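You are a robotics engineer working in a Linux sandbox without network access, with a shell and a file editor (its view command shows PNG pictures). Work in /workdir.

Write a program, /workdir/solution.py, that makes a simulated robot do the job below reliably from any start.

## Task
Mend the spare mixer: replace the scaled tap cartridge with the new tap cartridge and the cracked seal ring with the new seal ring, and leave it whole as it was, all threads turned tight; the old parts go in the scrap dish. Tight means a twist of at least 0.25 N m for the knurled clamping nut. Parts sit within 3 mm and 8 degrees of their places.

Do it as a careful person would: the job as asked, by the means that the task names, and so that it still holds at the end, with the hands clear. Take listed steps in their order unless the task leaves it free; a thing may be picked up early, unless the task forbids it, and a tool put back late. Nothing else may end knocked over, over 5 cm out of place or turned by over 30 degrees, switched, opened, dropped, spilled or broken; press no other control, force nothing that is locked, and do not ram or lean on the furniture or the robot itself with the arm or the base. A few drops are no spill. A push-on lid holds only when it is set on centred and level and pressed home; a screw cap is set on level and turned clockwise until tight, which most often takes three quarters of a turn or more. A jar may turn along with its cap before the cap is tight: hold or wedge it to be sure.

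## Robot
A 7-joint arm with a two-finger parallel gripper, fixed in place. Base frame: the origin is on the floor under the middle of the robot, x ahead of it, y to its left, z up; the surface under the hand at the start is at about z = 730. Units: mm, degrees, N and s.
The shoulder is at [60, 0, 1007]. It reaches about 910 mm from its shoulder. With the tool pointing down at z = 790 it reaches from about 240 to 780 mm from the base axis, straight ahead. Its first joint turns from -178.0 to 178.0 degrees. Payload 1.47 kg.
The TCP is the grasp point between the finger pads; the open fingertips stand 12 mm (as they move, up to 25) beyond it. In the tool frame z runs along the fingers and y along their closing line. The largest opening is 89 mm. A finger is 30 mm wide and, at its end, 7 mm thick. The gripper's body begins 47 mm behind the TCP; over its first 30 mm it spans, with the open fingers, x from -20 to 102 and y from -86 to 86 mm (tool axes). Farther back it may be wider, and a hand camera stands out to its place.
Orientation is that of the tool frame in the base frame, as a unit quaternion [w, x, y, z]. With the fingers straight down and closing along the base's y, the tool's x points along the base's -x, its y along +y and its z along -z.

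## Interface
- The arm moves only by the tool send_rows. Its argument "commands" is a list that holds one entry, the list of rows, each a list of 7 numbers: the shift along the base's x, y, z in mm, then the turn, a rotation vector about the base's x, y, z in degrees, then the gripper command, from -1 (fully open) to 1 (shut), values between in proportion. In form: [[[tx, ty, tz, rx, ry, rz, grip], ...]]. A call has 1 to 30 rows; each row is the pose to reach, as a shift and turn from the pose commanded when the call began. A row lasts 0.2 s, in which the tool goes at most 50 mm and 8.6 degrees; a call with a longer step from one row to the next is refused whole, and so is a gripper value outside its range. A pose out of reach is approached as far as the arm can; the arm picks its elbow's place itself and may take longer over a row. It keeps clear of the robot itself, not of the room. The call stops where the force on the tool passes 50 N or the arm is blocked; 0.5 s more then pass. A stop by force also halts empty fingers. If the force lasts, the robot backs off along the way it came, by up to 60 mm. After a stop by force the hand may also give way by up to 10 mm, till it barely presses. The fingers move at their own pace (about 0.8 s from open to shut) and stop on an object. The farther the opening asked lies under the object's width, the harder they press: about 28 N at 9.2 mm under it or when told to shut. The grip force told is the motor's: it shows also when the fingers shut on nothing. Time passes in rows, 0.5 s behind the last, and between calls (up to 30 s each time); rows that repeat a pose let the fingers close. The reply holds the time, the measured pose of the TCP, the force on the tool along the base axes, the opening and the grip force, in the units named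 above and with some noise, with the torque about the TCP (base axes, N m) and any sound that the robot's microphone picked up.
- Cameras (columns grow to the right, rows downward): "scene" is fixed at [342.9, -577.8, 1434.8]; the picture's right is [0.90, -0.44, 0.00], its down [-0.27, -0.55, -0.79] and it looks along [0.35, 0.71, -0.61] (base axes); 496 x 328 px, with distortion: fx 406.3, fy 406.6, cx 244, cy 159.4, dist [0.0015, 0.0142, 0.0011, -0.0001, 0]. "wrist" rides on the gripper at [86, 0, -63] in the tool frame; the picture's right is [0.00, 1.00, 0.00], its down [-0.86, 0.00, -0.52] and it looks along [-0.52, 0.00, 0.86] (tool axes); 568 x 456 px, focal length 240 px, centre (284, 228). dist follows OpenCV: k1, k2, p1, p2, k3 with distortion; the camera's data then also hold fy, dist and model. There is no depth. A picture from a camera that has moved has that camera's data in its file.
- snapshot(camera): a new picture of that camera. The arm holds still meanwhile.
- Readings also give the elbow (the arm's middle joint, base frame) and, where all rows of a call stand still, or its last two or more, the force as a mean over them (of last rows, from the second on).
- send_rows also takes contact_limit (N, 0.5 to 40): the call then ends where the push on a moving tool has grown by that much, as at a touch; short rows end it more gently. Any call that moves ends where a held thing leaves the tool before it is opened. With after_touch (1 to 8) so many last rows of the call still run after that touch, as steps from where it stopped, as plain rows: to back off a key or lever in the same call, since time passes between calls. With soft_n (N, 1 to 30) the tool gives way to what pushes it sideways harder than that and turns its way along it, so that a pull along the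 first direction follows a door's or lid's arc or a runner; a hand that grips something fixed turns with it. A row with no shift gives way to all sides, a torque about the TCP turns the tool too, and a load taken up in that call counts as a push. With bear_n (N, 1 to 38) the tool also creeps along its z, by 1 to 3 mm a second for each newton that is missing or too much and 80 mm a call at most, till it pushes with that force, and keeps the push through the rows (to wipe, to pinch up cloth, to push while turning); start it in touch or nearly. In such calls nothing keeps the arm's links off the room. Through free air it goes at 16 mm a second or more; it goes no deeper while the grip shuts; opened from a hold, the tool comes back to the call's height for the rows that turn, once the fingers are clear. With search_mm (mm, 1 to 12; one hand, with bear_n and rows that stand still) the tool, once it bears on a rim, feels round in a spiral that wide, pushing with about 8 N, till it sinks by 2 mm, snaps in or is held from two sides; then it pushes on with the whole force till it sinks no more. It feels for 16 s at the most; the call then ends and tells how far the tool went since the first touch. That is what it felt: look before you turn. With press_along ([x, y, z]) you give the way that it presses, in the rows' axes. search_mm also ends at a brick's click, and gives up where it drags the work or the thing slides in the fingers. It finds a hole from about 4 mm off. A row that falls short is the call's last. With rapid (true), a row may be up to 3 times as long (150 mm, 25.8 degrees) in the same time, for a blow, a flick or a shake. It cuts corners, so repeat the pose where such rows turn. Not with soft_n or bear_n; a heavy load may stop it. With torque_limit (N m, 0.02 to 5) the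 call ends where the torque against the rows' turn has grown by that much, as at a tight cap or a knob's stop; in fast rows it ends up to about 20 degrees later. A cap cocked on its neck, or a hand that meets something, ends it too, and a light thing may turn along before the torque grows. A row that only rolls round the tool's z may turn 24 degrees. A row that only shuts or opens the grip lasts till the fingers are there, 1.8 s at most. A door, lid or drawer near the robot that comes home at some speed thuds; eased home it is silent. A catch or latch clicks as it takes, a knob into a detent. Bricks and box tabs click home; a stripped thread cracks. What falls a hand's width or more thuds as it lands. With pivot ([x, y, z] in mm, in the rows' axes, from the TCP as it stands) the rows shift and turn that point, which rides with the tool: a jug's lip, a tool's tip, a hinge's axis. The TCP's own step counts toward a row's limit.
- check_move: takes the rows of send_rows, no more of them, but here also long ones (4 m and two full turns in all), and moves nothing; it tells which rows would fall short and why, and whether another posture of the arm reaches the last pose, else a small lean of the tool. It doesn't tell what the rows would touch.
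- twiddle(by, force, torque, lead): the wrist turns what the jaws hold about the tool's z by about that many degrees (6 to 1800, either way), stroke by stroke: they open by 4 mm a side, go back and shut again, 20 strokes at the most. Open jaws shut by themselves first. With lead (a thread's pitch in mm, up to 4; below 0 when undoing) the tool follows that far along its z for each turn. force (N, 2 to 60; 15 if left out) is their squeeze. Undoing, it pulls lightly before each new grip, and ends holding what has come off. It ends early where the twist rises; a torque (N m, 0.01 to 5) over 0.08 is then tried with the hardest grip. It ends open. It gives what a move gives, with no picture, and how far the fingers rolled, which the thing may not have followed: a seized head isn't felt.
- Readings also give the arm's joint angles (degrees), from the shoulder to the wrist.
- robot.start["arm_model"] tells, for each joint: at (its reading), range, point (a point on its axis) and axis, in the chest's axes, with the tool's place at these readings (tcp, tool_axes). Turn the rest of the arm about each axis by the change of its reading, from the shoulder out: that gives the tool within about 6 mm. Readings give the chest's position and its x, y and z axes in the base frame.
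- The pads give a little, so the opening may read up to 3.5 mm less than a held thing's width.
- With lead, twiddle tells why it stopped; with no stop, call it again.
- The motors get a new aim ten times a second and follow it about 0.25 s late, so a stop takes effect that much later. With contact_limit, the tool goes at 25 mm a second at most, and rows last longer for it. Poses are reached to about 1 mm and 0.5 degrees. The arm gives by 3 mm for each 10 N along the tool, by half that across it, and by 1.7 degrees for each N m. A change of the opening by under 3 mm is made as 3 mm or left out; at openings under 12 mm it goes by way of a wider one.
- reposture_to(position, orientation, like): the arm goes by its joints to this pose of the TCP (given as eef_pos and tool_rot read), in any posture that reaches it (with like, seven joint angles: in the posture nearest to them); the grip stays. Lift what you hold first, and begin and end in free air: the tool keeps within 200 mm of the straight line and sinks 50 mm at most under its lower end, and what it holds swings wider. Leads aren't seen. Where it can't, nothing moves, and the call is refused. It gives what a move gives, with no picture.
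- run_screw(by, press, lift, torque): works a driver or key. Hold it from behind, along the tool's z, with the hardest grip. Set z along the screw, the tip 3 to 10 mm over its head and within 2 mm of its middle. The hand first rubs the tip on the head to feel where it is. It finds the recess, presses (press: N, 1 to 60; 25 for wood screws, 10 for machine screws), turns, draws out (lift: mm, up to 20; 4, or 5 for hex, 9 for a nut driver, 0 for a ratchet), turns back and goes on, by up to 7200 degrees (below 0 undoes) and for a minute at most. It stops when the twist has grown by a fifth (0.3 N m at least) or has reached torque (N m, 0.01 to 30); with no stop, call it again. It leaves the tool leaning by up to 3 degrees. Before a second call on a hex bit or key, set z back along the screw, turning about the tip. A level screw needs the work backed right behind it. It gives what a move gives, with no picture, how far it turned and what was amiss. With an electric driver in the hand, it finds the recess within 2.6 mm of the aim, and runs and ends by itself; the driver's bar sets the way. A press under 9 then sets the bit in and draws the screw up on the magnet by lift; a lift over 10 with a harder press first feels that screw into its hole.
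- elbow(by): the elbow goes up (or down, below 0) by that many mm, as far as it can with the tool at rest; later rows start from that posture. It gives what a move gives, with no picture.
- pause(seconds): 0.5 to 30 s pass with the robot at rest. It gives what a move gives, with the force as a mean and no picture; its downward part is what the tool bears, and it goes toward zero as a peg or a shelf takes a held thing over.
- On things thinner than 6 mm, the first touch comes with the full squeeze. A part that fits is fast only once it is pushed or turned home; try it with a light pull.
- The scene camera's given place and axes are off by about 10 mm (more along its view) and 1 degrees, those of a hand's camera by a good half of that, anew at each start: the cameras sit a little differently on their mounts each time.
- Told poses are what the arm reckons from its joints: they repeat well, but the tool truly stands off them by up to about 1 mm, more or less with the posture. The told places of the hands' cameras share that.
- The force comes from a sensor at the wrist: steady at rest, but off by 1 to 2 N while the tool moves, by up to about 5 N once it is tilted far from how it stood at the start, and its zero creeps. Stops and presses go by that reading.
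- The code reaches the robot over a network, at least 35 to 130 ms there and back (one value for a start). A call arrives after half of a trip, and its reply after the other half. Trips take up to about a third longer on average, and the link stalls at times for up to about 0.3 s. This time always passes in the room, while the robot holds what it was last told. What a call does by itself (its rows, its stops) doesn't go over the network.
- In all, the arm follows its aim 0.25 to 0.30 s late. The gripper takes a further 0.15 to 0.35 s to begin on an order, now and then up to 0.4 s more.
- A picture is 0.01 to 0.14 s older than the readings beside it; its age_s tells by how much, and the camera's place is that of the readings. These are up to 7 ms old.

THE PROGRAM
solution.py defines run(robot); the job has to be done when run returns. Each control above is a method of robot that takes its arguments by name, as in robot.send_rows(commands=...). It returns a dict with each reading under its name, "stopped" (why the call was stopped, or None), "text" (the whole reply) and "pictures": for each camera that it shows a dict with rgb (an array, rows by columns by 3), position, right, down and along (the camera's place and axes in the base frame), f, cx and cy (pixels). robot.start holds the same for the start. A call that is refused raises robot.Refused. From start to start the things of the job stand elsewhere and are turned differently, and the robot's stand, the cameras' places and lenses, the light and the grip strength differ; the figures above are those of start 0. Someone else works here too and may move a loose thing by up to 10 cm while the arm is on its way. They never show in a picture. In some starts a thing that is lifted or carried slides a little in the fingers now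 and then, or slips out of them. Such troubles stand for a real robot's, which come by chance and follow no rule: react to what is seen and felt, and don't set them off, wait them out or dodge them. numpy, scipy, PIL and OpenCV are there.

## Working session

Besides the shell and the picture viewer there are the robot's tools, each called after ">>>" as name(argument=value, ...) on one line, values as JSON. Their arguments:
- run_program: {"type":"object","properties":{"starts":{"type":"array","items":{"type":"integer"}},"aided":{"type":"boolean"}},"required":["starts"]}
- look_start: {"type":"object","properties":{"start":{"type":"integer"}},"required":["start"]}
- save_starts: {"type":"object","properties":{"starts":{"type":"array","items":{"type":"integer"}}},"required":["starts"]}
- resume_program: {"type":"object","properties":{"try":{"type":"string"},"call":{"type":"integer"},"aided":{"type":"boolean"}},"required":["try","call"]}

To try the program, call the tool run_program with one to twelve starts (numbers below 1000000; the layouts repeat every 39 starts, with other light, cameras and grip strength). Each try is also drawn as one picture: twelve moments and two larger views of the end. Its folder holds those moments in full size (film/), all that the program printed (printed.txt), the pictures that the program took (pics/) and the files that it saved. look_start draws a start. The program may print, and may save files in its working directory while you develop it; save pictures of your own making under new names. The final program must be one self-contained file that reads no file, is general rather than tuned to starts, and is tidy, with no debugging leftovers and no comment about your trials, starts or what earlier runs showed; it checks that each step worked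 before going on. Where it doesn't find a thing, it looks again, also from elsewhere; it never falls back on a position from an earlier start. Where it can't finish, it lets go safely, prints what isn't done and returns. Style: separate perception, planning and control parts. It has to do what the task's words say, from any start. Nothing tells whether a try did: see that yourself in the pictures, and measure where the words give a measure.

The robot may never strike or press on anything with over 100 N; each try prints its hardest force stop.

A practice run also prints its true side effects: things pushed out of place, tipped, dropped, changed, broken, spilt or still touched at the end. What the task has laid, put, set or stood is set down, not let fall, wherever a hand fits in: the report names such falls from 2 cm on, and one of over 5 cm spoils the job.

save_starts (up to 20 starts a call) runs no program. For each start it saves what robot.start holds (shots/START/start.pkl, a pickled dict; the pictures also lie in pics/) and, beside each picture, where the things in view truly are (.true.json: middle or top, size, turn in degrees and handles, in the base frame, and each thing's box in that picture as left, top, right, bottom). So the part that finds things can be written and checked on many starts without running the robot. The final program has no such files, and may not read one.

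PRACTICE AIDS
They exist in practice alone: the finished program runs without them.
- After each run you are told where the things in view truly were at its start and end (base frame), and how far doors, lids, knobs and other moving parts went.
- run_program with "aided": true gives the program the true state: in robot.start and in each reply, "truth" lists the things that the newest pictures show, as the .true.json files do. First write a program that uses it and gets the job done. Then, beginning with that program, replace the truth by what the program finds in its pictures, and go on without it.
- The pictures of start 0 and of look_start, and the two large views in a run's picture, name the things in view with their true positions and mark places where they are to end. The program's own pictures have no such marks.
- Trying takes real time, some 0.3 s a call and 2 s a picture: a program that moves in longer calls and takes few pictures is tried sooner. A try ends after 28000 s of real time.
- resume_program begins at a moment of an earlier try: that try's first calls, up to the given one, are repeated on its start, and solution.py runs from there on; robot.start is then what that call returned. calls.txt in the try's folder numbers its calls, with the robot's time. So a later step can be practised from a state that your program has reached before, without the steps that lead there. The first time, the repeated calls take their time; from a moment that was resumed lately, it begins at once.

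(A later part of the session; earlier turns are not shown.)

```bash
cd /workdir && cat src/4_*.py src/5_*.py
```

```text
# =====================================================================================
# Planning
# =====================================================================================

DOWN = np.diag([-1.0, 1.0, -1.0, 1.0])
SHOULDER_AT = np.array([60.0, 0.0, 1007.0])
UPPER_ARM, FOREARM, FOREARM_CRANK, WRIST_OFFSET, TOOL_LENGTH = 297.7, 351.2, 12.7, 76.0, 247.0
ROOMY = 15.0
CRUISE_HEIGHT = 80.0

Posture = namedtuple("Posture", "wrist stretch bend roll")


def posture(tool):
    """How the arm stands at a tool pose with its elbow up: the wrist's place, bend and roll."""
    along = tool[:3, 2]
    flange = tool[:3, 3] - TOOL_LENGTH * along - SHOULDER_AT
    outward = forearm = level(heading(flange))
    for _ in range(6):
        aside = unit(forearm - along * (forearm @ along))
        wrist = flange - WRIST_OFFSET * aside
        stretch = float(np.linalg.norm(wrist))
        cosine = (FOREARM ** 2 + stretch ** 2 - UPPER_ARM ** 2) / (2 * FOREARM * stretch)
        slope = np.arcsin(wrist[2] / stretch) - np.arccos(min(cosine, 1.0)) - np.radians(FOREARM_CRANK)
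        forearm = level(heading(wrist)) * np.cos(slope) + UP * np.sin(slope)
    bend = np.degrees(np.arccos(np.clip(forearm @ along, -1, 1))) if aside @ outward > 0 else 0.0
    return Posture(wrist + SHOULDER_AT, stretch, bend, heading((aside @ tool[:3, 0], -aside @ tool[:3, 1])))


def reachable(tool, slack=0.0):
    """Whether the arm takes this pose well inside its limits; slack 1 uses up the margins."""
    arm = posture(tool)
    return (200 < arm.stretch < 638 + 7 * slack and arm.bend > 22 - 10 * slack
            and abs(arm.roll) < 150 + 30 * slack)


def pulled_in(tool):
    """The pose moved towards the robot as far as its reach needs."""
    for _ in range(60):
        if posture(tool).stretch < 637:
            break
        tool = shift(-5 * level(heading(tool[:3, 3] - SHOULDER_AT))) @ tool
    return tool


def lean_and_yaw(tool):
    """A tool's turn as a lean (a level rotation vector) after a yaw from pointing straight down."""
    along = tool[:3, 2]
    lean = unit(np.cross(along, UP)) * np.degrees(np.arccos(np.clip(-along[2], -1, 1)))
    return lean, heading(-(turn(-lean) @ tool)[:3, 0])


def lean_of(tool):
    return 180 - tilt_of(tool)


def line(start, end, roll=None, step=25.0, turning=8.0):
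    """The poses of a straight move; given the wrist's roll, it turns the way that the wrist can."""
    (lean, yaw), (last_lean, last_yaw) = lean_and_yaw(start), lean_and_yaw(end)
    swing = wrap(heading(end[:3, 3] - SHOULDER_AT) - heading(start[:3, 3] - SHOULDER_AT))
    natural = 0.0 if roll is None else roll - posture(end).roll + swing
    twist = natural + wrap(last_yaw - yaw - natural)
    count = max(apart(start, end) / step, (abs(twist) + np.linalg.norm(last_lean - lean)) / turning, 1)
    return [shift(start[:3, 3] + share * (end - start)[:3, 3]) @ turn(lean + share * (last_lean - lean))
            @ turn(0, 0, yaw + share * twist) @ DOWN
            for share in np.linspace(0, 1, int(np.ceil(count)) + 1)[1:]]


def hand_points(opening, load=()):
    """Points all over the hand and its load, each a thing with its pose in the hand."""
    return np.vstack([skin_of(finger_shape(opening), 8), skin_of(palm_shape(opening) + camera_shape(), 15),
                      *(apply(hold, thing.skin) for thing, hold in load)])


def gaps(points, things, limit):
    """Each point's distance to the nearest of the things, up to a limit."""
    gap = np.full(len(points), float(limit))
    for thing in things:
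        near = np.flatnonzero(((points - thing.middle) ** 2).sum(axis=1) < (thing.radius + limit) ** 2)
        for solid in thing.shape if len(near) else ():
            local = apply(inverse(thing.pose @ solid.pose), points[near])
            gap[near] = np.minimum(gap[near], solid.distance(local))
    return gap


def clearance(tools, hand, things):
    """For each tool pose, the room between the things and the hand or the wrist."""
    points = np.vstack([apply(tool, hand) for tool in tools])
    wrists = np.array([posture(tool).wrist for tool in tools])
    return np.minimum(gaps(points, things, 25).reshape(len(tools), -1).min(axis=1),
                      gaps(wrists, things, 90) - 65)


def lowest(tool, hand):
    return float(apply(tool, hand)[:, 2].min())


def raised(tool, z):
    return pulled_in(shift(0, 0, max(z - tool[2, 3], 0)) @ tool)


def way_out(tool, hand, things):
    """The pose, near this one, from which the hand can go straight up; None if it is shut in."""
    need = min(ROOMY, clearance([tool], hand, things)[0]) - 2
    shifts = [0 * UP, -50 * tool[:3, 2], -100 * tool[:3, 2] if lean_of(tool) > 5 else 0 * UP,
              *(3 * UP + reach * level(angle) for reach in (20, 50, 100) for angle in range(0, 360, 30))]
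    best = None, min(need, 2.0)
    for vector in shifts:
        free = shift(vector) @ tool
        path = line(tool, free, step=10) + line(free, raised(free, TABLE + 260), step=15)
        room = clearance(path, hand, things).min()
        if room > best[1] and reachable(free, 1.0):
            if room >= need:
                return free
            best = free, room
    return best[0]


def route(start, roll, goal, hand, things):
    """The legs of a move that keeps clear of the things: straight if short, else up and over."""
    ends = clearance([start, goal], hand, things)
    direct = line(start, goal, roll, 10)
    if (np.linalg.norm((goal - start)[:2, 3]) < 30 and all(reachable(tool, 1.0) for tool in direct)
            and clearance(direct, hand, things).min() >= min(ROOMY, *ends) - 2
            and min(lowest(tool, hand) for tool in direct) > min(lowest(start, hand), lowest(goal, hand)) - 1):
        return [line(start, goal, roll)]
    out, back = way_out(start, hand, things), way_out(goal, hand, things)
    if out is not None and back is not None:
        for z in np.arange(min(out[2, 3], back[2, 3]), TABLE + 450, 20):
            high, far = raised(out, z), raised(back, z)
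            cruise = [high] + line(high, far, roll, 15)
            if (min(lowest(tool, hand) for tool in cruise) >= TABLE + CRUISE_HEIGHT
                    and all(reachable(tool, 1.0) for tool in cruise[1:])
                    and clearance(cruise, hand, things).min() >= ROOMY - 2):
                legs = [(start, out, None), (out, high, None), (high, far, roll), (far, back, None),
                        (back, goal, None)]
                return [line(*leg) for leg in legs if not np.allclose(leg[0], leg[1], atol=1e-3)]
    raise Trouble("there is no free way for the hand")


def high_lookout(bearing, roll):
    """A pose close to the robot and high over the table, with the wrist at this roll."""
    return shift(380 * level(bearing) + UP * (TABLE + 370)) @ turn(0, 0, bearing - roll - 180) @ DOWN


def low_lookout(tool, hand, things):
    """The pose on the way out from this one where the hand is just above all loose things."""
    out = way_out(tool, hand, things)
    if out is None:
        raise Trouble("there is no free way for the hand")
    return raised(out, out[2, 3] + TABLE + CRUISE_HEIGHT - lowest(out, hand))


def over_stack(tool, load, world):
    """The pose straight over this one at which the load is clear of the mixer."""
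    top = max(thing.points[:, 2].max() for thing in world.stack())
    return shift(0, 0, max(0.0, top + 16 - min(lowest(tool @ hold, thing.skin) for thing, hold in load))) @ tool


def hunting_grounds(thing, world):
    """Where to look for a missing thing: places, each with a distance and bearings to look from."""
    mixer = world.mixer.pose[:3, 3]
    if thing.last_place is not None:
        for bearing in (-70, 70):
            yield np.r_[thing.last_place[:2], TABLE + 20], 250, (bearing,)
    places = mixer + grid(400, 200)
    reach = np.linalg.norm((places - SHOULDER_AT)[:, :2], axis=1)
    places = places[(reach > 300) & (reach < 760) & (world.within_table(places) > 90)]
    for place in sorted(places, key=lambda place: np.linalg.norm(place - mixer)):
        yield place, 280, (-80, 80)


def viewpoint(points, distance, mount, hand, things, cost):
    """The tool pose with the least cost from which the camera sees the points, about so far off."""
    target, options = points.mean(axis=0), []
    others = [(thing.shape, thing.pose) for thing in things]
    for yaw in range(0, 360, 15):
        tool = turn(0, 0, yaw) @ DOWN
        tool = pulled_in(shift(target - apply(tool @ mount, (0, 0, distance))) @ tool)
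        for _ in range(12):
            if clearance([tool], hand, things)[0] >= ROOMY:
                break
            tool = raised(tool, tool[2, 3] + 20)
        camera = tool @ mount
        local = apply(inverse(camera), points)
        seen = (np.abs(local[:, :2]) < local[:, 2:] * (1.05, 0.85)).all(axis=1)
        seen &= ~hidden_by([(finger_shape(89) + palm_shape(89), tool), *others], points, camera[:3, 3])
        if reachable(tool):
            options.append((cost(tool, camera[:3, 3] - target) + 300 * (1 - seen.mean()), yaw, tool))
    if not options:
        raise Trouble("there is no place to look from")
    return min(options)[2]


def hand_on(grip, spin, pitch=0.0):
    """The tool's pose in the frame of a part that it holds."""
    pinch, inset = (grip.tips, 0.0) if pitch == 0 else (grip.pinch, min(grip.pinch - 2.5, 9.0))
    return (turn(0, 0, spin) @ shift(0, grip.aside, pinch) @ turn(0, pitch, 0) @ DOWN
            @ shift(0, 0, inset - fingertip(grip.width)))


def unspun(holding, part):
    """The tool's pose in the frame of a part; a round part's frame is turned to the hand."""
    return turn(0, 0, 90 - heading(holding[:3, 1])) @ holding if part.round else holding


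def hold_of(part, grip, tool):
    """The part's pose in the hand once the fingers have drawn it to their middle."""
    hold = inverse(unspun(inverse(part.pose) @ tool, part))
    return shift(0, -grip.aside - apply(hold, (0, 0, grip.pinch))[1], 0) @ hold


def kept_off_floor(tool, grip, floor):
    """The pose moved so that a leaning finger's lower corner stays off the floor."""
    fingers = skin_of(finger_shape(grip.width), 30)
    if lowest(tool, fingers) < floor + grip.floor:
        tool = tool @ shift(np.sign(tool[2, 0]) * min(13.0, lean_of(tool) / 3), 0, 0)
    return shift(0, 0, max(0.0, floor + grip.floor - lowest(tool, fingers))) @ tool


def backed_off(tool, part, grip):
    """The pose along the tool's axis at which the fingertips are clear of the part."""
    nearest = apply(inverse(tool), part.points)[:, 2].min()
    return tool @ shift(0, 0, min(0.0, nearest - fingertip(grip.opening) - 14))


def strain(tool, room):
    """A cost for a tool pose: little room, lean, and a wrist rolled far."""
    return 2 * max(0.0, 14 - room) + 0.4 * lean_of(tool) + (posture(tool).roll / 60) ** 2


def grasps(part, grip, pitches, world):
    """The tool poses that can take the part as it lies, each with its cost, best first."""
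    fixed = world.on_mixer(part)
    floor = world.floor_at(part.middle)
    things = world.known(*world.stack()) if fixed else world.known(part)
    hand, options = hand_points(grip.opening), []
    for spin, pitch in itertools.product(grip.spins, pitches):
        ideal = part.pose @ hand_on(grip, spin, pitch)
        tool = kept_off_floor(ideal, grip, floor)
        entry = backed_off(tool, part, grip)
        if (lean_of(tool) < 66 and tool[2, 3] - ideal[2, 3] < 8 and lowest(tool, hand) > floor - 1
                and reachable(tool) and reachable(entry, 0.5)):
            room = room_for(line(entry, tool, step=20) + [entry], hand, things, world)
            if room > 4:
                options.append((strain(tool, room), tool))
    return sorted(options, key=lambda option: option[0])


def room_for(tools, hand, things, world):
    """The least clearance at these poses, where the dish's floor counts as a floor."""
    lift = shift(0, 0, 0 if world.within_dish(tools[0][:3, 3]) < -20 else 6)
    return clearance([lift @ tool for tool in tools], hand, things).min()


def transfer(part, grip, pitches, goals, world):
    """The best way to take the part and bring it to one of the goals, which come with their costs.

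    Gives the tool pose that takes it and the goal, or None.
    """
    best = np.inf, None
    for cost, tool in grasps(part, grip, pitches, world)[:30]:
        if cost < best[0]:
            extra, goal = best_goal(part, grip, unspun(inverse(part.pose) @ tool, part), goals, world, best[0] - cost)
            if goal is not None:
                best = cost + extra - 1, (tool, goal)
    return best[1]


def best_goal(part, grip, holding, goals, world, limit=np.inf):
    """Of the goals, the one that is best reached with the tool so posed in the part's frame."""
    hand, best, tried = hand_points(grip.opening), (limit, None), 0
    for cost, goal in goals:
        tool = goal @ holding
        if cost >= best[0] or tried > 40:
            break
        if (cost + strain(tool, ROOMY) < best[0] and reachable(tool) and reachable(shift(0, 0, 45) @ tool, 0.5)
                and lowest(tool, hand) > world.floor_at(goal[:3, 3]) - 1):
            tried += 1
            things = world.known(part, *(world.stack() if goal[2, 3] > TABLE + 80 else ()))
            room = room_for([tool, tool @ shift(0, 0, -30)], hand, things, world)
            if room > 4 and cost + strain(tool, room) < best[0]:
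                best = cost + strain(tool, room), goal
    return best


def free_spots(part, world, rest=np.eye(4)):
    """Poses for the part on the open table, each with its cost, best first."""
    mixer = world.mixer.pose[:3, 3]
    places = mixer + grid(400, 25)
    reach = np.linalg.norm((places - SHOULDER_AT)[:, :2], axis=1)
    things = world.known(part)
    room = np.minimum(gaps(places + 20 * UP, things, 120), gaps(places + 100 * UP, things, 120))
    costs = 0.1 * np.linalg.norm(places - mixer, axis=1) + 0.4 * (100 - room).clip(0)
    usable = np.flatnonzero((reach > 330) & (reach < 660) & (room > 65) & (world.within_table(places) > 90))
    options = []
    for index in usable[np.argsort(costs[usable])][:25]:
        for yaw in range(0, 360, 30):
            pose = upright(*places[index], yaw) @ rest
            options.append((costs[index] + 0.5 * (70 - gaps(apply(pose, part.skin[::5]), things, 70).min()), pose))
    return sorted(options, key=lambda option: option[0])


def dish_spots(part, world, rest=np.eye(4)):
    """Poses for the part in the dish, each with its cost, best first."""
    options, things = [], world.known(part, world.dish)
    for x, y, yaw in itertools.product(range(-45, 46, 15), range(-24, 25, 12), range(0, 360, 30)):
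        pose = world.dish.pose @ upright(x, y, DISH_FLOOR, yaw) @ rest
        points = apply(pose, part.skin[::3])
        inside, room = world.within_dish(points).min(), gaps(points, things, 60).min()
        if inside > 6 and room > 5:
            options.append((0.4 * (40 - min(inside, 40)) + 0.3 * (60 - room), pose))
    return sorted(options, key=lambda option: option[0])


def turned_round(pose):
    """A round part's goal in all its turns."""
    return [(0.0, pose @ turn(0, 0, yaw)) for yaw in range(0, 360, 15)]


def levelling(ring, cartridge, bottom, things, margin):
    """How to take a hanging ring from outside, level it and lower it round its cartridge.

    Gives the cost and the tool's poses: to come in, to take it, and on the way down to the height
    of its underside at the bottom; or None if that leaves less room than the margin.
    """
    ring = ring @ turn(180, 0, 0) @ shift(0, 0, -8) if ring[2, 2] < 0 else ring
    middle, tilt, axis = apply(ring, (0, 0, 4)), tilt_of(ring), cartridge[:3, 3]
    direction = heading(ring[:3, 2]) if tilt > 10 else heading(middle - axis)
    squared = turn(unit(np.cross(UP, ring[:3, 2])) * tilt) @ turn(0, 0, direction)
    clear = max(middle[2] + 2.5, axis[2] + SHOULDER + 6) if tilt > 10 or middle[2] > axis[2] + SHOULDER else middle[2] + 3
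    flat = turn(0, 0, direction)
    stations = [shift(middle) @ squared, shift(middle + 2.5 * UP) @ squared, shift(*middle[:2], clear) @ flat,
                shift(*axis[:2], clear) @ flat, shift(*axis[:2], bottom + 4) @ flat]
    hand, options = hand_points(ROUND_GRIP.opening), []
    for spin, pitch in itertools.product((0, 180) if tilt > 10 else ALL_ROUND[::2], (0, 0.5, 1)):
        holding = (turn(0, -pitch * tilt, 0) @ turn(0, 0, spin) @ DOWN
                   @ shift(0, 0, 4 - fingertip(ROUND_GRIP.width)))
        tools = [station @ holding for station in stations]
        tools.insert(0, tools[0] @ shift(0, 0, -45))
        if all(reachable(tool, 1 - margin / 6) for tool in tools):
            room = clearance(tools[:-1] + [shift(0, 0, 10) @ tools[-1]], hand, things).min()
            if room > margin:
                options.append((strain(tools[1], room) + strain(tools[-1], room) + 3 * pitch, len(options), tools))
    return (min(options)[0], min(options)[2]) if options else None


def unhooking_spots(cartridge, rider, world):
    """Where to stand a cartridge so that the ring that rides on it can be led down; best first."""
    options, things = [], world.known()
    for extra, spots in ((0, dish_spots(cartridge, world)[:120]), (80, free_spots(cartridge, world)[:48])):
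        for cost, pose in spots:
            plan = levelling(pose @ rider, pose, pose[2, 3] + 1, things, 6)
            if plan:
                options.append((extra + cost + plan[0], pose))
    return sorted(options, key=lambda option: option[0])


def hooking_spots(cartridge, world):
    """Where on a fitted cartridge's shoulder a ring can be laid by its wall; best first.

    The ring lies to one side, which leaves room for the finger that is inside it.
    """
    options, things = [], world.known(cartridge, world.new_ring)
    for side in (0, 90, 180):
        pose = cartridge.pose @ turn(0, 0, side - 90) @ shift(0, 7.3, SHOULDER)
        plan = levelling(hanging_pose(cartridge.pose, heading(pose[:3, 1]), 32), cartridge.pose,
                         world.seat(world.new_ring)[2, 3], things, 6)
        if plan:
            options.append((plan[0], pose))
    return sorted(options, key=lambda option: option[0])


# =====================================================================================
# Control
# =====================================================================================

class Lost(Trouble):
    """The part left the fingers."""


class Arm:
    """The arm and its gripper, moved by poses.  The aim is the pose that was last commanded."""

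    ROWS = 30
    WIDEST = 89.0

    def __init__(self, robot):
        self.robot = robot
        self.note(robot.start)
        self.aim, self.grip = self.tool, -1.0

    def note(self, reply):
        self.tool = shift(np.array(reply["eef_pos"], float))
        self.tool[:3, :3] = Rotation.from_quat(np.roll(reply["tool_rot"], -1)).as_matrix()
        self.width, self.joints = reply["width"], reply["joint angles"]
        self.force = np.array(reply["contact_force"], float)
        self.text, self.stopped = reply["text"], reply["stopped"] or ""

    @property
    def roll(self):
        return self.joints[6]

    def is_at(self, pose, near=1.1):
        return apart(self.tool, pose) < near and np.linalg.norm(turn_between(self.tool, pose)) < near

    def picture(self):
        return self.robot.snapshot(camera="wrist")["pictures"]["wrist"]

    def send(self, rows, **options):
        """Run rows of a shift and a turn, and tell whether they ran to their end."""
        rows = np.array(rows, float)
        self.note(self.robot.send_rows(commands=[[[*row, self.grip] for row in rows.tolist()]], **options))
        whole = not (self.stopped or "out of reach" in self.text or "bear_n" in options)
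        if whole:
            self.aim = shift(self.aim[:3, 3] + rows[-1, :3]) @ turn(rows[-1, 3:]) @ shift(-self.aim[:3, 3]) @ self.aim
        elif "row's line" in self.stopped and np.abs(rows[:, 3:]).max() < 0.01:
            along = unit(rows[-1, :3])
            self.aim = shift(along * (along @ (self.tool - self.aim)[:3, 3])) @ self.aim
        else:
            self.aim = self.tool
        if "left the tool" in self.stopped:
            raise Lost("the part slipped out of the fingers")
        return whole

    def move(self, poses, **options):
        """Go through the poses, and tell whether the last was reached without a stop."""
        while poses:
            rows = [np.r_[(pose - self.aim)[:3, 3], turn_between(self.aim, pose)] for pose in poses[:self.ROWS]]
            rows = list(itertools.takewhile(lambda row: np.linalg.norm(row[3:]) < 160, rows))
            if not self.send(rows, **options):
                return False
            poses = poses[len(rows):]
        return True

    def follow(self, legs):
        """Go along legs through free air, slowing down at their ends."""
        whole = self.move([pose for leg in legs for pose in leg + 2 * leg[-1:]])
        if "force" in self.stopped or "blocked" in self.stopped:
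            raise Trouble("the hand met something on its way")
        if not self.is_at(self.aim):
            self.aim = self.tool
        return whole

    def feel(self, goal, limit, step=1.5):
        """Go straight to the goal but stop at a touch, and tell whether the way was free."""
        return self.move(line(self.aim, goal, step=step), contact_limit=limit)

    def lift(self, height, step=5.0):
        return self.move(line(self.aim, shift(0, 0, height) @ self.aim, step=step))

    def open(self, width):
        grip = float(np.clip(1 - 2 * width / self.WIDEST, -1, 1))
        if grip != self.grip:
            self.grip = grip
            self.send(np.zeros((2, 6)))

    def shut(self):
        self.open(0)

    def spin(self, angle, rise=0.0, step=20.0, **options):
        """Roll an upright tool, anticlockwise from above, and tell whether it went all the way."""
        shares = np.linspace(0, 1, min(self.ROWS, int(abs(angle) / step) + 1) + 1)[1:]
        return self.send([(0, 0, share * rise, 0, 0, share * angle) for share in shares], **options)

    def search(self, force, width):
        """Bear down on a rim and feel round for the hole."""
        self.send(np.zeros((3, 6)), bear_n=force, search_mm=width, press_along=[0, 0, -1])

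    def raise_elbow(self):
        if abs(self.joints[2]) > 25:
            self.note(self.robot.elbow(by=200))
            self.aim = self.aim if self.is_at(self.aim) else self.tool
```

```bash
cd /workdir && cat src/6_*.py src/7_*.py
```

```text
# =====================================================================================
# Skills
# =====================================================================================

class Fitter:
    """Looks, takes, carries and puts, and keeps the world up to date as it goes."""

    def __init__(self, robot):
        self.arm, self.world = Arm(robot), World()
        self.first_picture = robot.start["pictures"]["wrist"]
        self.camera = Camera(self.first_picture, self.arm.tool)
        self.load, self.grip = {}, None

    # ----- moving and looking -----

    def hand(self):
        return hand_points(self.arm.width, self.load.items())

    def go(self, goal):
        """Bring the hand to a pose in free air."""
        for _ in range(4):
            if self.arm.is_at(goal):
                return
            if self.arm.tool[2, 3] > TABLE + 130 and apart(self.arm.tool, goal) > 60:
                self.arm.raise_elbow()
            self.arm.follow(route(self.arm.aim, self.arm.roll, goal, self.hand(), self.world.known()))
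            self.check_grip()
        if not self.arm.is_at(goal, 2.5):
            raise Trouble("the arm does not get where it should")

    def look(self):
        return self.camera.view(self.arm.picture(), self.arm.tool, self.arm.width, self.load.items())

    def look_at(self, points, distance, bearing=None):
        """Take a picture of the points; the bearing is the camera's, seen from them."""
        def cost(tool, towards):
            aside = 0.0 if bearing is None else abs(wrap(heading(towards) - bearing))
            return aside + 0.1 * abs(posture(tool).roll - self.arm.roll) + 0.1 * np.linalg.norm(towards)
        self.go(viewpoint(points, distance, self.camera.mount, self.hand(), self.world.known(), cost))
        return self.look()

    def look_round(self, place, distance, bearings):
        """Pictures of a place from bearings that are counted from its far side."""
        bearings = sorted(bearings, reverse=self.arm.roll < 0)
        return [self.look_at(place[None], distance, heading(place - SHOULDER_AT) + bearing)
                for bearing in bearings]

    def survey(self):
        """Find the mixer from high up, then from close by, and then all that stands round it."""
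        world, arm = self.world, self.arm
        views = [self.camera.view(self.first_picture, arm.tool, arm.width)] if self.first_picture else []
        self.first_picture, middle = None, heading(arm.tool[:3, 3]) / 2
        for bearing in (middle, middle - 30, middle + 30):
            for roll in np.sign(arm.roll) * np.array((125, -125)):
                arm.follow([line(arm.aim, high_lookout(bearing, roll), arm.roll)])
                views.append(self.look())
            world.rim = table_rim(views)
            pose, score = search_table(world.whole, views, world)
            if score >= LIKELY:
                break
        else:
            raise Trouble("the mixer is nowhere to be seen")
        world.assembled_at(self.camera.calibrate(world.whole.shape, pose, views))
        world.card.pose, score = search_card(views, world)
        close = self.look_round(apply(world.mixer.pose, (30, 0, 100)), 230, (-135, -50, 50, 135))
        world.assembled_at(self.camera.calibrate(world.whole.shape, world.mixer.pose, views + close))
        if likeness(world.whole, world.mixer.pose, close, [])[0] < LIKELY:
            raise Trouble("the mixer does not look as it should")
        world.rim = table_rim(views + close)
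        for thing in (world.dish, world.new_cartridge, world.new_ring):
            self.find(thing, close)

    def sighted(self, thing, views):
        """Update a loose thing's pose from the pictures, and tell whether they show it."""
        pose, score = locate(thing, views, self.world)
        if score >= SURE:
            self.world.place(thing, pose)
        return score >= SURE

    def find(self, thing, views=()):
        """Find a loose thing: in the pictures at hand, where it was last, and then all over the table."""
        if views and self.sighted(thing, views):
            return
        for place, distance, bearings in hunting_grounds(thing, self.world):
            if self.sighted(thing, self.look_round(place, distance, bearings)):
                return
        raise Trouble(f"the {thing.name} is nowhere to be seen")

    def find_rib(self, cartridge):
        """Look at a standing cartridge from side after side until its rib shows."""
        views, others = [], self.world.around(cartridge)
        bearing = None
        for _ in range(5):
            views.append(self.look_at(cartridge.points[::20], 170, bearing))
            if not self.sighted(cartridge, views):
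                break
            headings, contrast = rib_contrast(cartridge, views, others)
            if np.nanmax(contrast, initial=0) > 0.3:
                guess = upright(*cartridge.pose[:3, 3], headings[np.nanargmax(contrast)] + 90)
                cartridge.pose = best_pose(cartridge, [guess], ON_TABLE, views, others)[0]
                return
            bearing = least_seen(headings, contrast)
        raise Trouble("the new cartridge's rib does not show")

    def find_hooked(self, ring, cartridge):
        """See how a ring sits on a standing cartridge."""
        lowest_rest = ring.seat - cartridge.seat if self.world.on_mixer(cartridge) else 0
        ring.pose, views = None, []
        for bearing in (-70, 70, 0, 140):
            views += self.look_round(apply(cartridge.pose, (0, 0, 35)), 160, (bearing,))
            pose, score = best_pose(ring, ring_guesses(cartridge.pose, lowest_rest), HANGING, views,
                                    self.world.around())
            if score >= SURE and len(views) > 1:
                self.world.place(ring, pose)
                return True
        return False

    # ----- taking -----

    def check_grip(self):
        if self.load and self.arm.width < max(self.grip.width - 5, 1.5):
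            raise Lost("the fingers are empty")

    def grasp(self, part, grip, tool):
        """Close the fingers on a part that is known to be where the tool pose expects it."""
        entry = backed_off(tool, part, grip)
        self.arm.open(grip.opening)
        self.go(entry)
        self.arm.feel(tool, 5, 3.0)
        if self.arm.is_at(tool, 2.5):
            self.arm.shut()
            if abs(self.arm.width - grip.width) < 3.5:
                self.load, self.grip, part.pose = {part: hold_of(part, grip, self.arm.tool)}, grip, None
                return
            self.arm.open(grip.opening)
        self.arm.feel(entry, 10, 4.0)
        raise Trouble(f"the fingers did not get hold of the {part.name}")

    def take(self, part, grip, pitches, goals, identify=None):
        """Pick a loose part up so that it can go to one of the goals; tell whether there is such a way."""
        for _ in range(4):
            plan = transfer(part, grip, pitches, goals, self.world)
            if plan is None:
                return False
            planned, holding = part.pose, inverse(part.pose) @ plan[0]
            self.arm.open(grip.opening)
            self.go(low_lookout(backed_off(plan[0], part, grip), self.hand(), self.world.known()))
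            self.find(part, [self.look()])
            if apart(planned, part.pose) < 6:
                self.grasp(part, grip, part.pose @ holding)
                self.lift_clear()
                return True
            if identify:
                identify(part)
        raise Trouble(f"the {part.name} does not stay in its place")

    def lift_clear(self):
        """Raise what is held out of whatever it stood in."""
        clear = shift(0, 0, 12) @ self.arm.aim
        if np.linalg.norm((clear - self.world.mixer.pose)[:2, 3]) < 45:
            clear = over_stack(clear, self.load.items(), self.world)
        self.arm.move(line(self.arm.aim, clear, step=6.0))
        self.check_grip()

    def check_hold(self, view):
        """See whether the part has slid in the fingers."""
        part, hold = next(iter(self.load.items()))
        seen = held_pose(part, self.arm.tool, hold, view, self.world.around())
        if seen is not None:
            slide = inverse(self.arm.tool) @ seen @ inverse(hold)
            self.load = {thing: slide @ pose for thing, pose in self.load.items()}

    # ----- putting -----

    def tool_for(self, goal):
        """The tool pose that has the held part at the goal."""
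        return goal @ inverse(next(iter(self.load.values())))

    def choose_goal(self, goals):
        part, hold = next(iter(self.load.items()))
        goal = best_goal(part, self.grip, inverse(hold), goals, self.world)[1]
        if goal is None:
            raise Trouble(f"there is no place to reach with the {part.name}")
        return goal

    def release(self, opening=None):
        """Let go of what is held and draw the hand back."""
        tool, load, self.load = self.arm.tool, self.load, {}
        for thing, hold in load.items():
            self.world.place(thing, tool @ hold)
        self.arm.open(opening or self.grip.opening)
        self.arm.feel(backed_off(self.arm.aim, next(iter(load)), self.grip), 10, 4.0)

    def put(self, goals, into_dish=False):
        """Set the held part down at the best of the goals that the function gives."""
        part, world = next(iter(self.load)), self.world
        for _ in range(4):
            goal = self.choose_goal(goals())
            self.go(low_lookout(shift(0, 0, 30) @ self.tool_for(goal), self.hand(), world.known()))
            view, dish = self.look(), world.dish.pose
            self.check_hold(view)
            if into_dish:
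                self.find(world.dish, [view])
                if apart(dish, world.dish.pose) > 5:
                    continue
            tool = self.tool_for(goal)
            self.go(shift(0, 0, 30) @ tool)
            self.arm.feel(shift(0, 0, 8) @ tool, 4, 3.0)
            self.arm.feel(shift(0, 0, -6) @ tool, 3, 1.0)
            if self.arm.tool[2, 3] < tool[2, 3] + 6:
                self.release()
                world.place(part, goal)
                return
            self.lift_clear()
            self.review()
        raise Trouble(f"the {part.name} can't be set down")

    def park(self):
        """Set the held part down on the open table and see that it stands there."""
        part = next(iter(self.load))
        self.put(lambda: free_spots(part, self.world))
        self.find(part, [self.look()])

    def review(self):
        """Look anew at all that lies loose."""
        views = self.look_round(apply(self.world.mixer.pose, (30, 0, 100)), 230, (-135, -50, 50, 135))
        for thing in self.world.loose():
            self.sighted(thing, views)

    def bring_over(self, goals):
        """Carry the held part over its goal on the mixer; give the tool pose that has it there."""
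        goal = self.choose_goal(goals)
        self.go(over_stack(self.tool_for(goal), self.load.items(), self.world))
        self.check_hold(self.look())
        tool = self.tool_for(goal)
        self.go(over_stack(tool, self.load.items(), self.world))
        return tool

    def lower_onto(self, tool, slack, force, width):
        """Lower the held part to within the slack of its place, feeling for the way where it sticks."""
        def short():
            return self.arm.tool[2, 3] - tool[2, 3] > slack
        for _ in range(3):
            self.arm.feel(shift(0, 0, tool[2, 3] - 3 - self.arm.aim[2, 3]) @ self.arm.aim, 4)
            if not short():
                return True
            self.arm.search(force, width)
        return not short()

    def level_ring(self, ring, cartridge, bottom):
        """Take a hooked ring from outside and lead it down round its cartridge."""
        plan = levelling(ring.pose, cartridge.pose, bottom, self.world.known(ring, cartridge), 1)
        if plan is None:
            raise Trouble(f"the hand can't get at the {ring.name}")
        entry, tool, *way, last = plan[1]
        self.grasp(ring, ROUND_GRIP, tool)
        for station in way:
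            self.arm.move(line(self.arm.aim, station, step=3.0, turning=4.0))
        return last


# =====================================================================================
# The job
# =====================================================================================

STROKE = 135.0
TIGHT = 0.45


class Job:
    """The steps of the repair.  Each can be taken up again from wherever it was broken off."""

    def __init__(self, robot):
        self.fitter = Fitter(robot)
        self.arm, self.world = self.fitter.arm, self.fitter.world

    def steps(self):
        world = self.world
        return [("find the things", self.fitter.survey),
                ("take the handle off", lambda: self.take_off(world.handle)),
                ("take the dome cover off", lambda: self.take_off(world.dome)),
                ("undo the clamping nut", lambda: self.take_off(world.nut)),
                ("take the scaled cartridge and the cracked ring out", self.take_out_old_parts),
                ("put the old parts in the scrap dish", self.scrap_old_parts),
                ("fit the new cartridge", self.fit_cartridge),
                ("fit the new ring", self.fit_ring),
                ("screw the clamping nut tight", self.fit_nut),
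                ("press the dome cover on", lambda: self.press_on(world.dome)),
                ("press the handle on", lambda: self.press_on(world.handle)),
                ("check the work", self.check_work)]

    # ----- stripping -----

    def grasp_in_place(self, part, grip):
        options = grasps(part, grip, (0,), self.world)
        if not options:
            raise Trouble(f"the hand can't get at the {part.name}")
        self.fitter.grasp(part, grip, options[0][1])

    def take_off(self, part):
        if not self.fitter.load and self.world.on_mixer(part):
            self.grasp_in_place(part, part.grip)
            if part is self.world.nut:
                self.unscrew()
            self.arm.lift(12, 2.0)
            self.fitter.lift_clear()
        if self.fitter.load:
            self.fitter.park()

    def wind_back(self, roll):
        """Take a new grip on the nut with the wrist at this roll."""
        load, self.fitter.load = self.fitter.load, {}
        self.arm.open(NUT_GRIP.width + 11)
        self.arm.spin(self.arm.roll - roll)
        self.arm.shut()
        self.fitter.load = load
        self.fitter.check_grip()

    def unscrew(self):
        """Turn the nut stroke by stroke until it follows a light pull."""
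        for _ in range(10):
            self.wind_back(STROKE)
            self.arm.spin(2 * STROKE, THREAD_PITCH * 2 * STROKE / 360, 15.0)
            held_at = self.arm.aim
            if self.arm.feel(shift(0, 0, 5) @ held_at, 4, 0.7):
                return
            self.arm.move(line(self.arm.aim, held_at))
        raise Trouble("the clamping nut does not come off")

    def hook_old_ring(self):
        """Lift the old ring and hook it over the cartridge's shoulder.

        Only what is inside keeps it round in the fingers, so it leaves the mixer with the cartridge.
        """
        ring, cartridge, fitter = self.world.old_ring, self.world.old_cartridge, self.fitter
        ring.pose = self.world.seat(ring)
        self.grasp_in_place(ring, ROUND_GRIP._replace(spins=(90, 270)))
        self.arm.lift(cartridge.seat + SHOULDER + 2 - ring.seat, 3.0)
        self.arm.move(line(self.arm.aim, shift(7.7 * cartridge.pose[:3, 1]) @ self.arm.aim, step=2.0))
        self.arm.feel(shift(0, 0, -5) @ self.arm.aim, 2, 0.5)
        fitter.release()
        if not fitter.find_hooked(ring, cartridge):
            ring.pose = self.world.seat(ring)
            raise Trouble("the cracked ring is not to be seen on the cartridge")

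    def take_out_old_parts(self):
        world, fitter = self.world, self.fitter
        ring, cartridge = world.old_ring, world.old_cartridge
        if not fitter.load and world.on_mixer(cartridge):
            if not is_hooked(ring, cartridge):
                self.hook_old_ring()
            if not is_hooked(ring, cartridge):
                raise Trouble("the cracked ring slid back")
            self.grasp_in_place(cartridge, STEM_GRIP)
            fitter.load[ring], ring.pose = inverse(self.arm.tool) @ ring.pose, None
            self.arm.lift(40, 3.0)
            fitter.lift_clear()
        if fitter.load:
            rider = inverse(fitter.load[cartridge]) @ fitter.load[ring]
            fitter.put(lambda: unhooking_spots(cartridge, rider, world), True)
            ring.pose = None
            fitter.find(cartridge, [fitter.look()])

    def scrap_old_parts(self):
        world, fitter = self.world, self.fitter
        ring, cartridge = world.old_ring, world.old_cartridge
        for _ in range(3):
            if not fitter.find_hooked(ring, cartridge) or not is_hooked(ring, cartridge):
                break
            last = fitter.level_ring(ring, cartridge, cartridge.pose[2, 3] + 1)
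            self.arm.feel(last, 3)
            fitter.release()
        for part in (cartridge, ring):
            if part.pose is None:
                fitter.find(part)
            if not world.in_dish(part):
                if not fitter.take(part, part.grip, part.grip.moving, dish_spots(part, world)):
                    raise Trouble(f"the {part.name} can't be brought to the dish")
                fitter.put(lambda: dish_spots(part, world), True)
                fitter.find(part, [fitter.look()])

    # ----- putting together -----

    def fetch(self, part, goals, identify=None):
        """Take a part so that it can go on the mixer, by way of the open table if need be."""
        fitter = self.fitter
        for _ in range(3):
            if fitter.load:
                return
            if identify:
                identify(part)
            if not fitter.take(part, part.grip, part.grip.fitting, goals, identify):
                if not fitter.take(part, part.grip, part.grip.moving, free_spots(part, self.world)):
                    break
                fitter.park()
        raise Trouble(f"the hand can't get at the {part.name}")

    def fit_cartridge(self):
        cartridge, fitter = self.world.new_cartridge, self.fitter
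        goals = [(0.0, self.world.seat(cartridge))]
        self.fetch(cartridge, goals, fitter.find_rib)
        tool = fitter.bring_over(goals)
        if not fitter.lower_onto(tool, 2.5, 8, 4):
            fitter.lift_clear()
            raise Trouble("the new cartridge does not go in")
        fitter.release()
        cartridge.pose = goals[0][1]

    def fit_ring(self):
        world, fitter = self.world, self.fitter
        ring, cartridge = world.new_ring, world.new_cartridge
        if fitter.load or not world.on_mixer(ring):
            goals = hooking_spots(cartridge, world)
            self.fetch(ring, goals)
            tool = fitter.bring_over(goals)
            if not fitter.lower_onto(tool, 4.5, 3, 2):
                fitter.lift_clear()
                raise Trouble("the new ring does not go over the cartridge")
            fitter.release(13)
        if not fitter.find_hooked(ring, cartridge):
            raise Trouble("the new ring is not on the cartridge")
        last = fitter.level_ring(ring, cartridge, world.seat(ring)[2, 3])
        seated = fitter.lower_onto(last, 2.5, 5, 2.5)
        fitter.release()
        if not seated:
            raise Trouble("the new ring does not go down on its seat")
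        ring.pose = world.seat(ring)

    def fit_nut(self):
        world, fitter, nut = self.world, self.fitter, self.world.nut
        if fitter.load or not world.on_mixer(nut):
            goals = turned_round(world.seat(nut) @ shift(0, 0, 4))
            self.fetch(nut, goals)
            if not fitter.lower_onto(fitter.bring_over(goals), 2.5, 6, 3):
                fitter.lift_clear()
                raise Trouble("the clamping nut does not find the thread")
            fitter.release()
        nut.pose = world.seat(nut) @ shift(0, 0, 4)
        self.grasp_in_place(nut, nut.grip)
        for _ in range(10):
            self.wind_back(-STROKE)
            if not self.arm.spin(-2 * STROKE, -THREAD_PITCH * 2 * STROKE / 360, 9.0, torque_limit=0.3):
                self.wind_back(self.arm.roll - 40 if self.arm.roll > 60 else self.arm.roll)
                if not self.arm.spin(-20, 0, 1.5, torque_limit=TIGHT) and "torque" in self.arm.stopped:
                    fitter.release()
                    nut.pose = world.seat(nut)
                    return
        fitter.release()
        raise Trouble("the clamping nut does not get tight")

    def press_on(self, part):
        world, fitter = self.world, self.fitter
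        seat = world.seat(part)
        goals = turned_round(seat) if part is world.dome else [(0.0, seat)]
        self.fetch(part, goals)
        tool = fitter.bring_over(goals)
        if not fitter.lower_onto(tool, 3.5, 5, 3):
            fitter.lift_clear()
            raise Trouble(f"the {part.name} does not go on")
        for force in (18, 28, 38):
            self.arm.feel(shift(0, 0, -force * 0.95) @ self.arm.aim, force, force / 30)
            if "snap" in self.arm.text:
                break
        else:
            raise Trouble(f"the {part.name} does not snap on")
        fitter.release()
        part.pose = seat

    def check_work(self):
        world, fitter = self.world, self.fitter
        views = fitter.look_round(apply(world.mixer.pose, (30, 0, 100)), 230, (-60, 60))
        for part in (world.dome, world.handle):
            pose, score = best_pose(part, [world.seat(part)], ON_AXIS, views, world.around(part))
            if score < SURE or apart(pose, world.seat(part)) > 3:
                raise Trouble(f"the {part.name} does not sit as it should")

    # ----- troubles -----

    def persist(self, step):
        """Do a step, picking up after its troubles; give the last trouble if it can't be done."""
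        trouble = None
        for _ in range(6):
            try:
                if isinstance(trouble, Lost):
                    self.recover()
                step()
                return None
            except Trouble as latest:
                trouble = latest
        return trouble

    def recover(self):
        """Find again what slipped out of the fingers."""
        fitter = self.fitter
        lost, fitter.load = list(fitter.load), {}
        for part in lost:
            part.last_place = self.arm.tool[:3, 3]
        for part in lost:
            fitter.find(part)

    def give_up(self):
        pass


def run(robot):
    job = Job(robot)
    steps = job.steps()
    for index, (_, step) in enumerate(steps):
        trouble = job.persist(step)
        if trouble:
            job.give_up()
            print(f"Stopped, since {trouble}. Not done: " + "; ".join(words for words, _ in steps[index:]))
            return
    print("The mixer is mended.")
```

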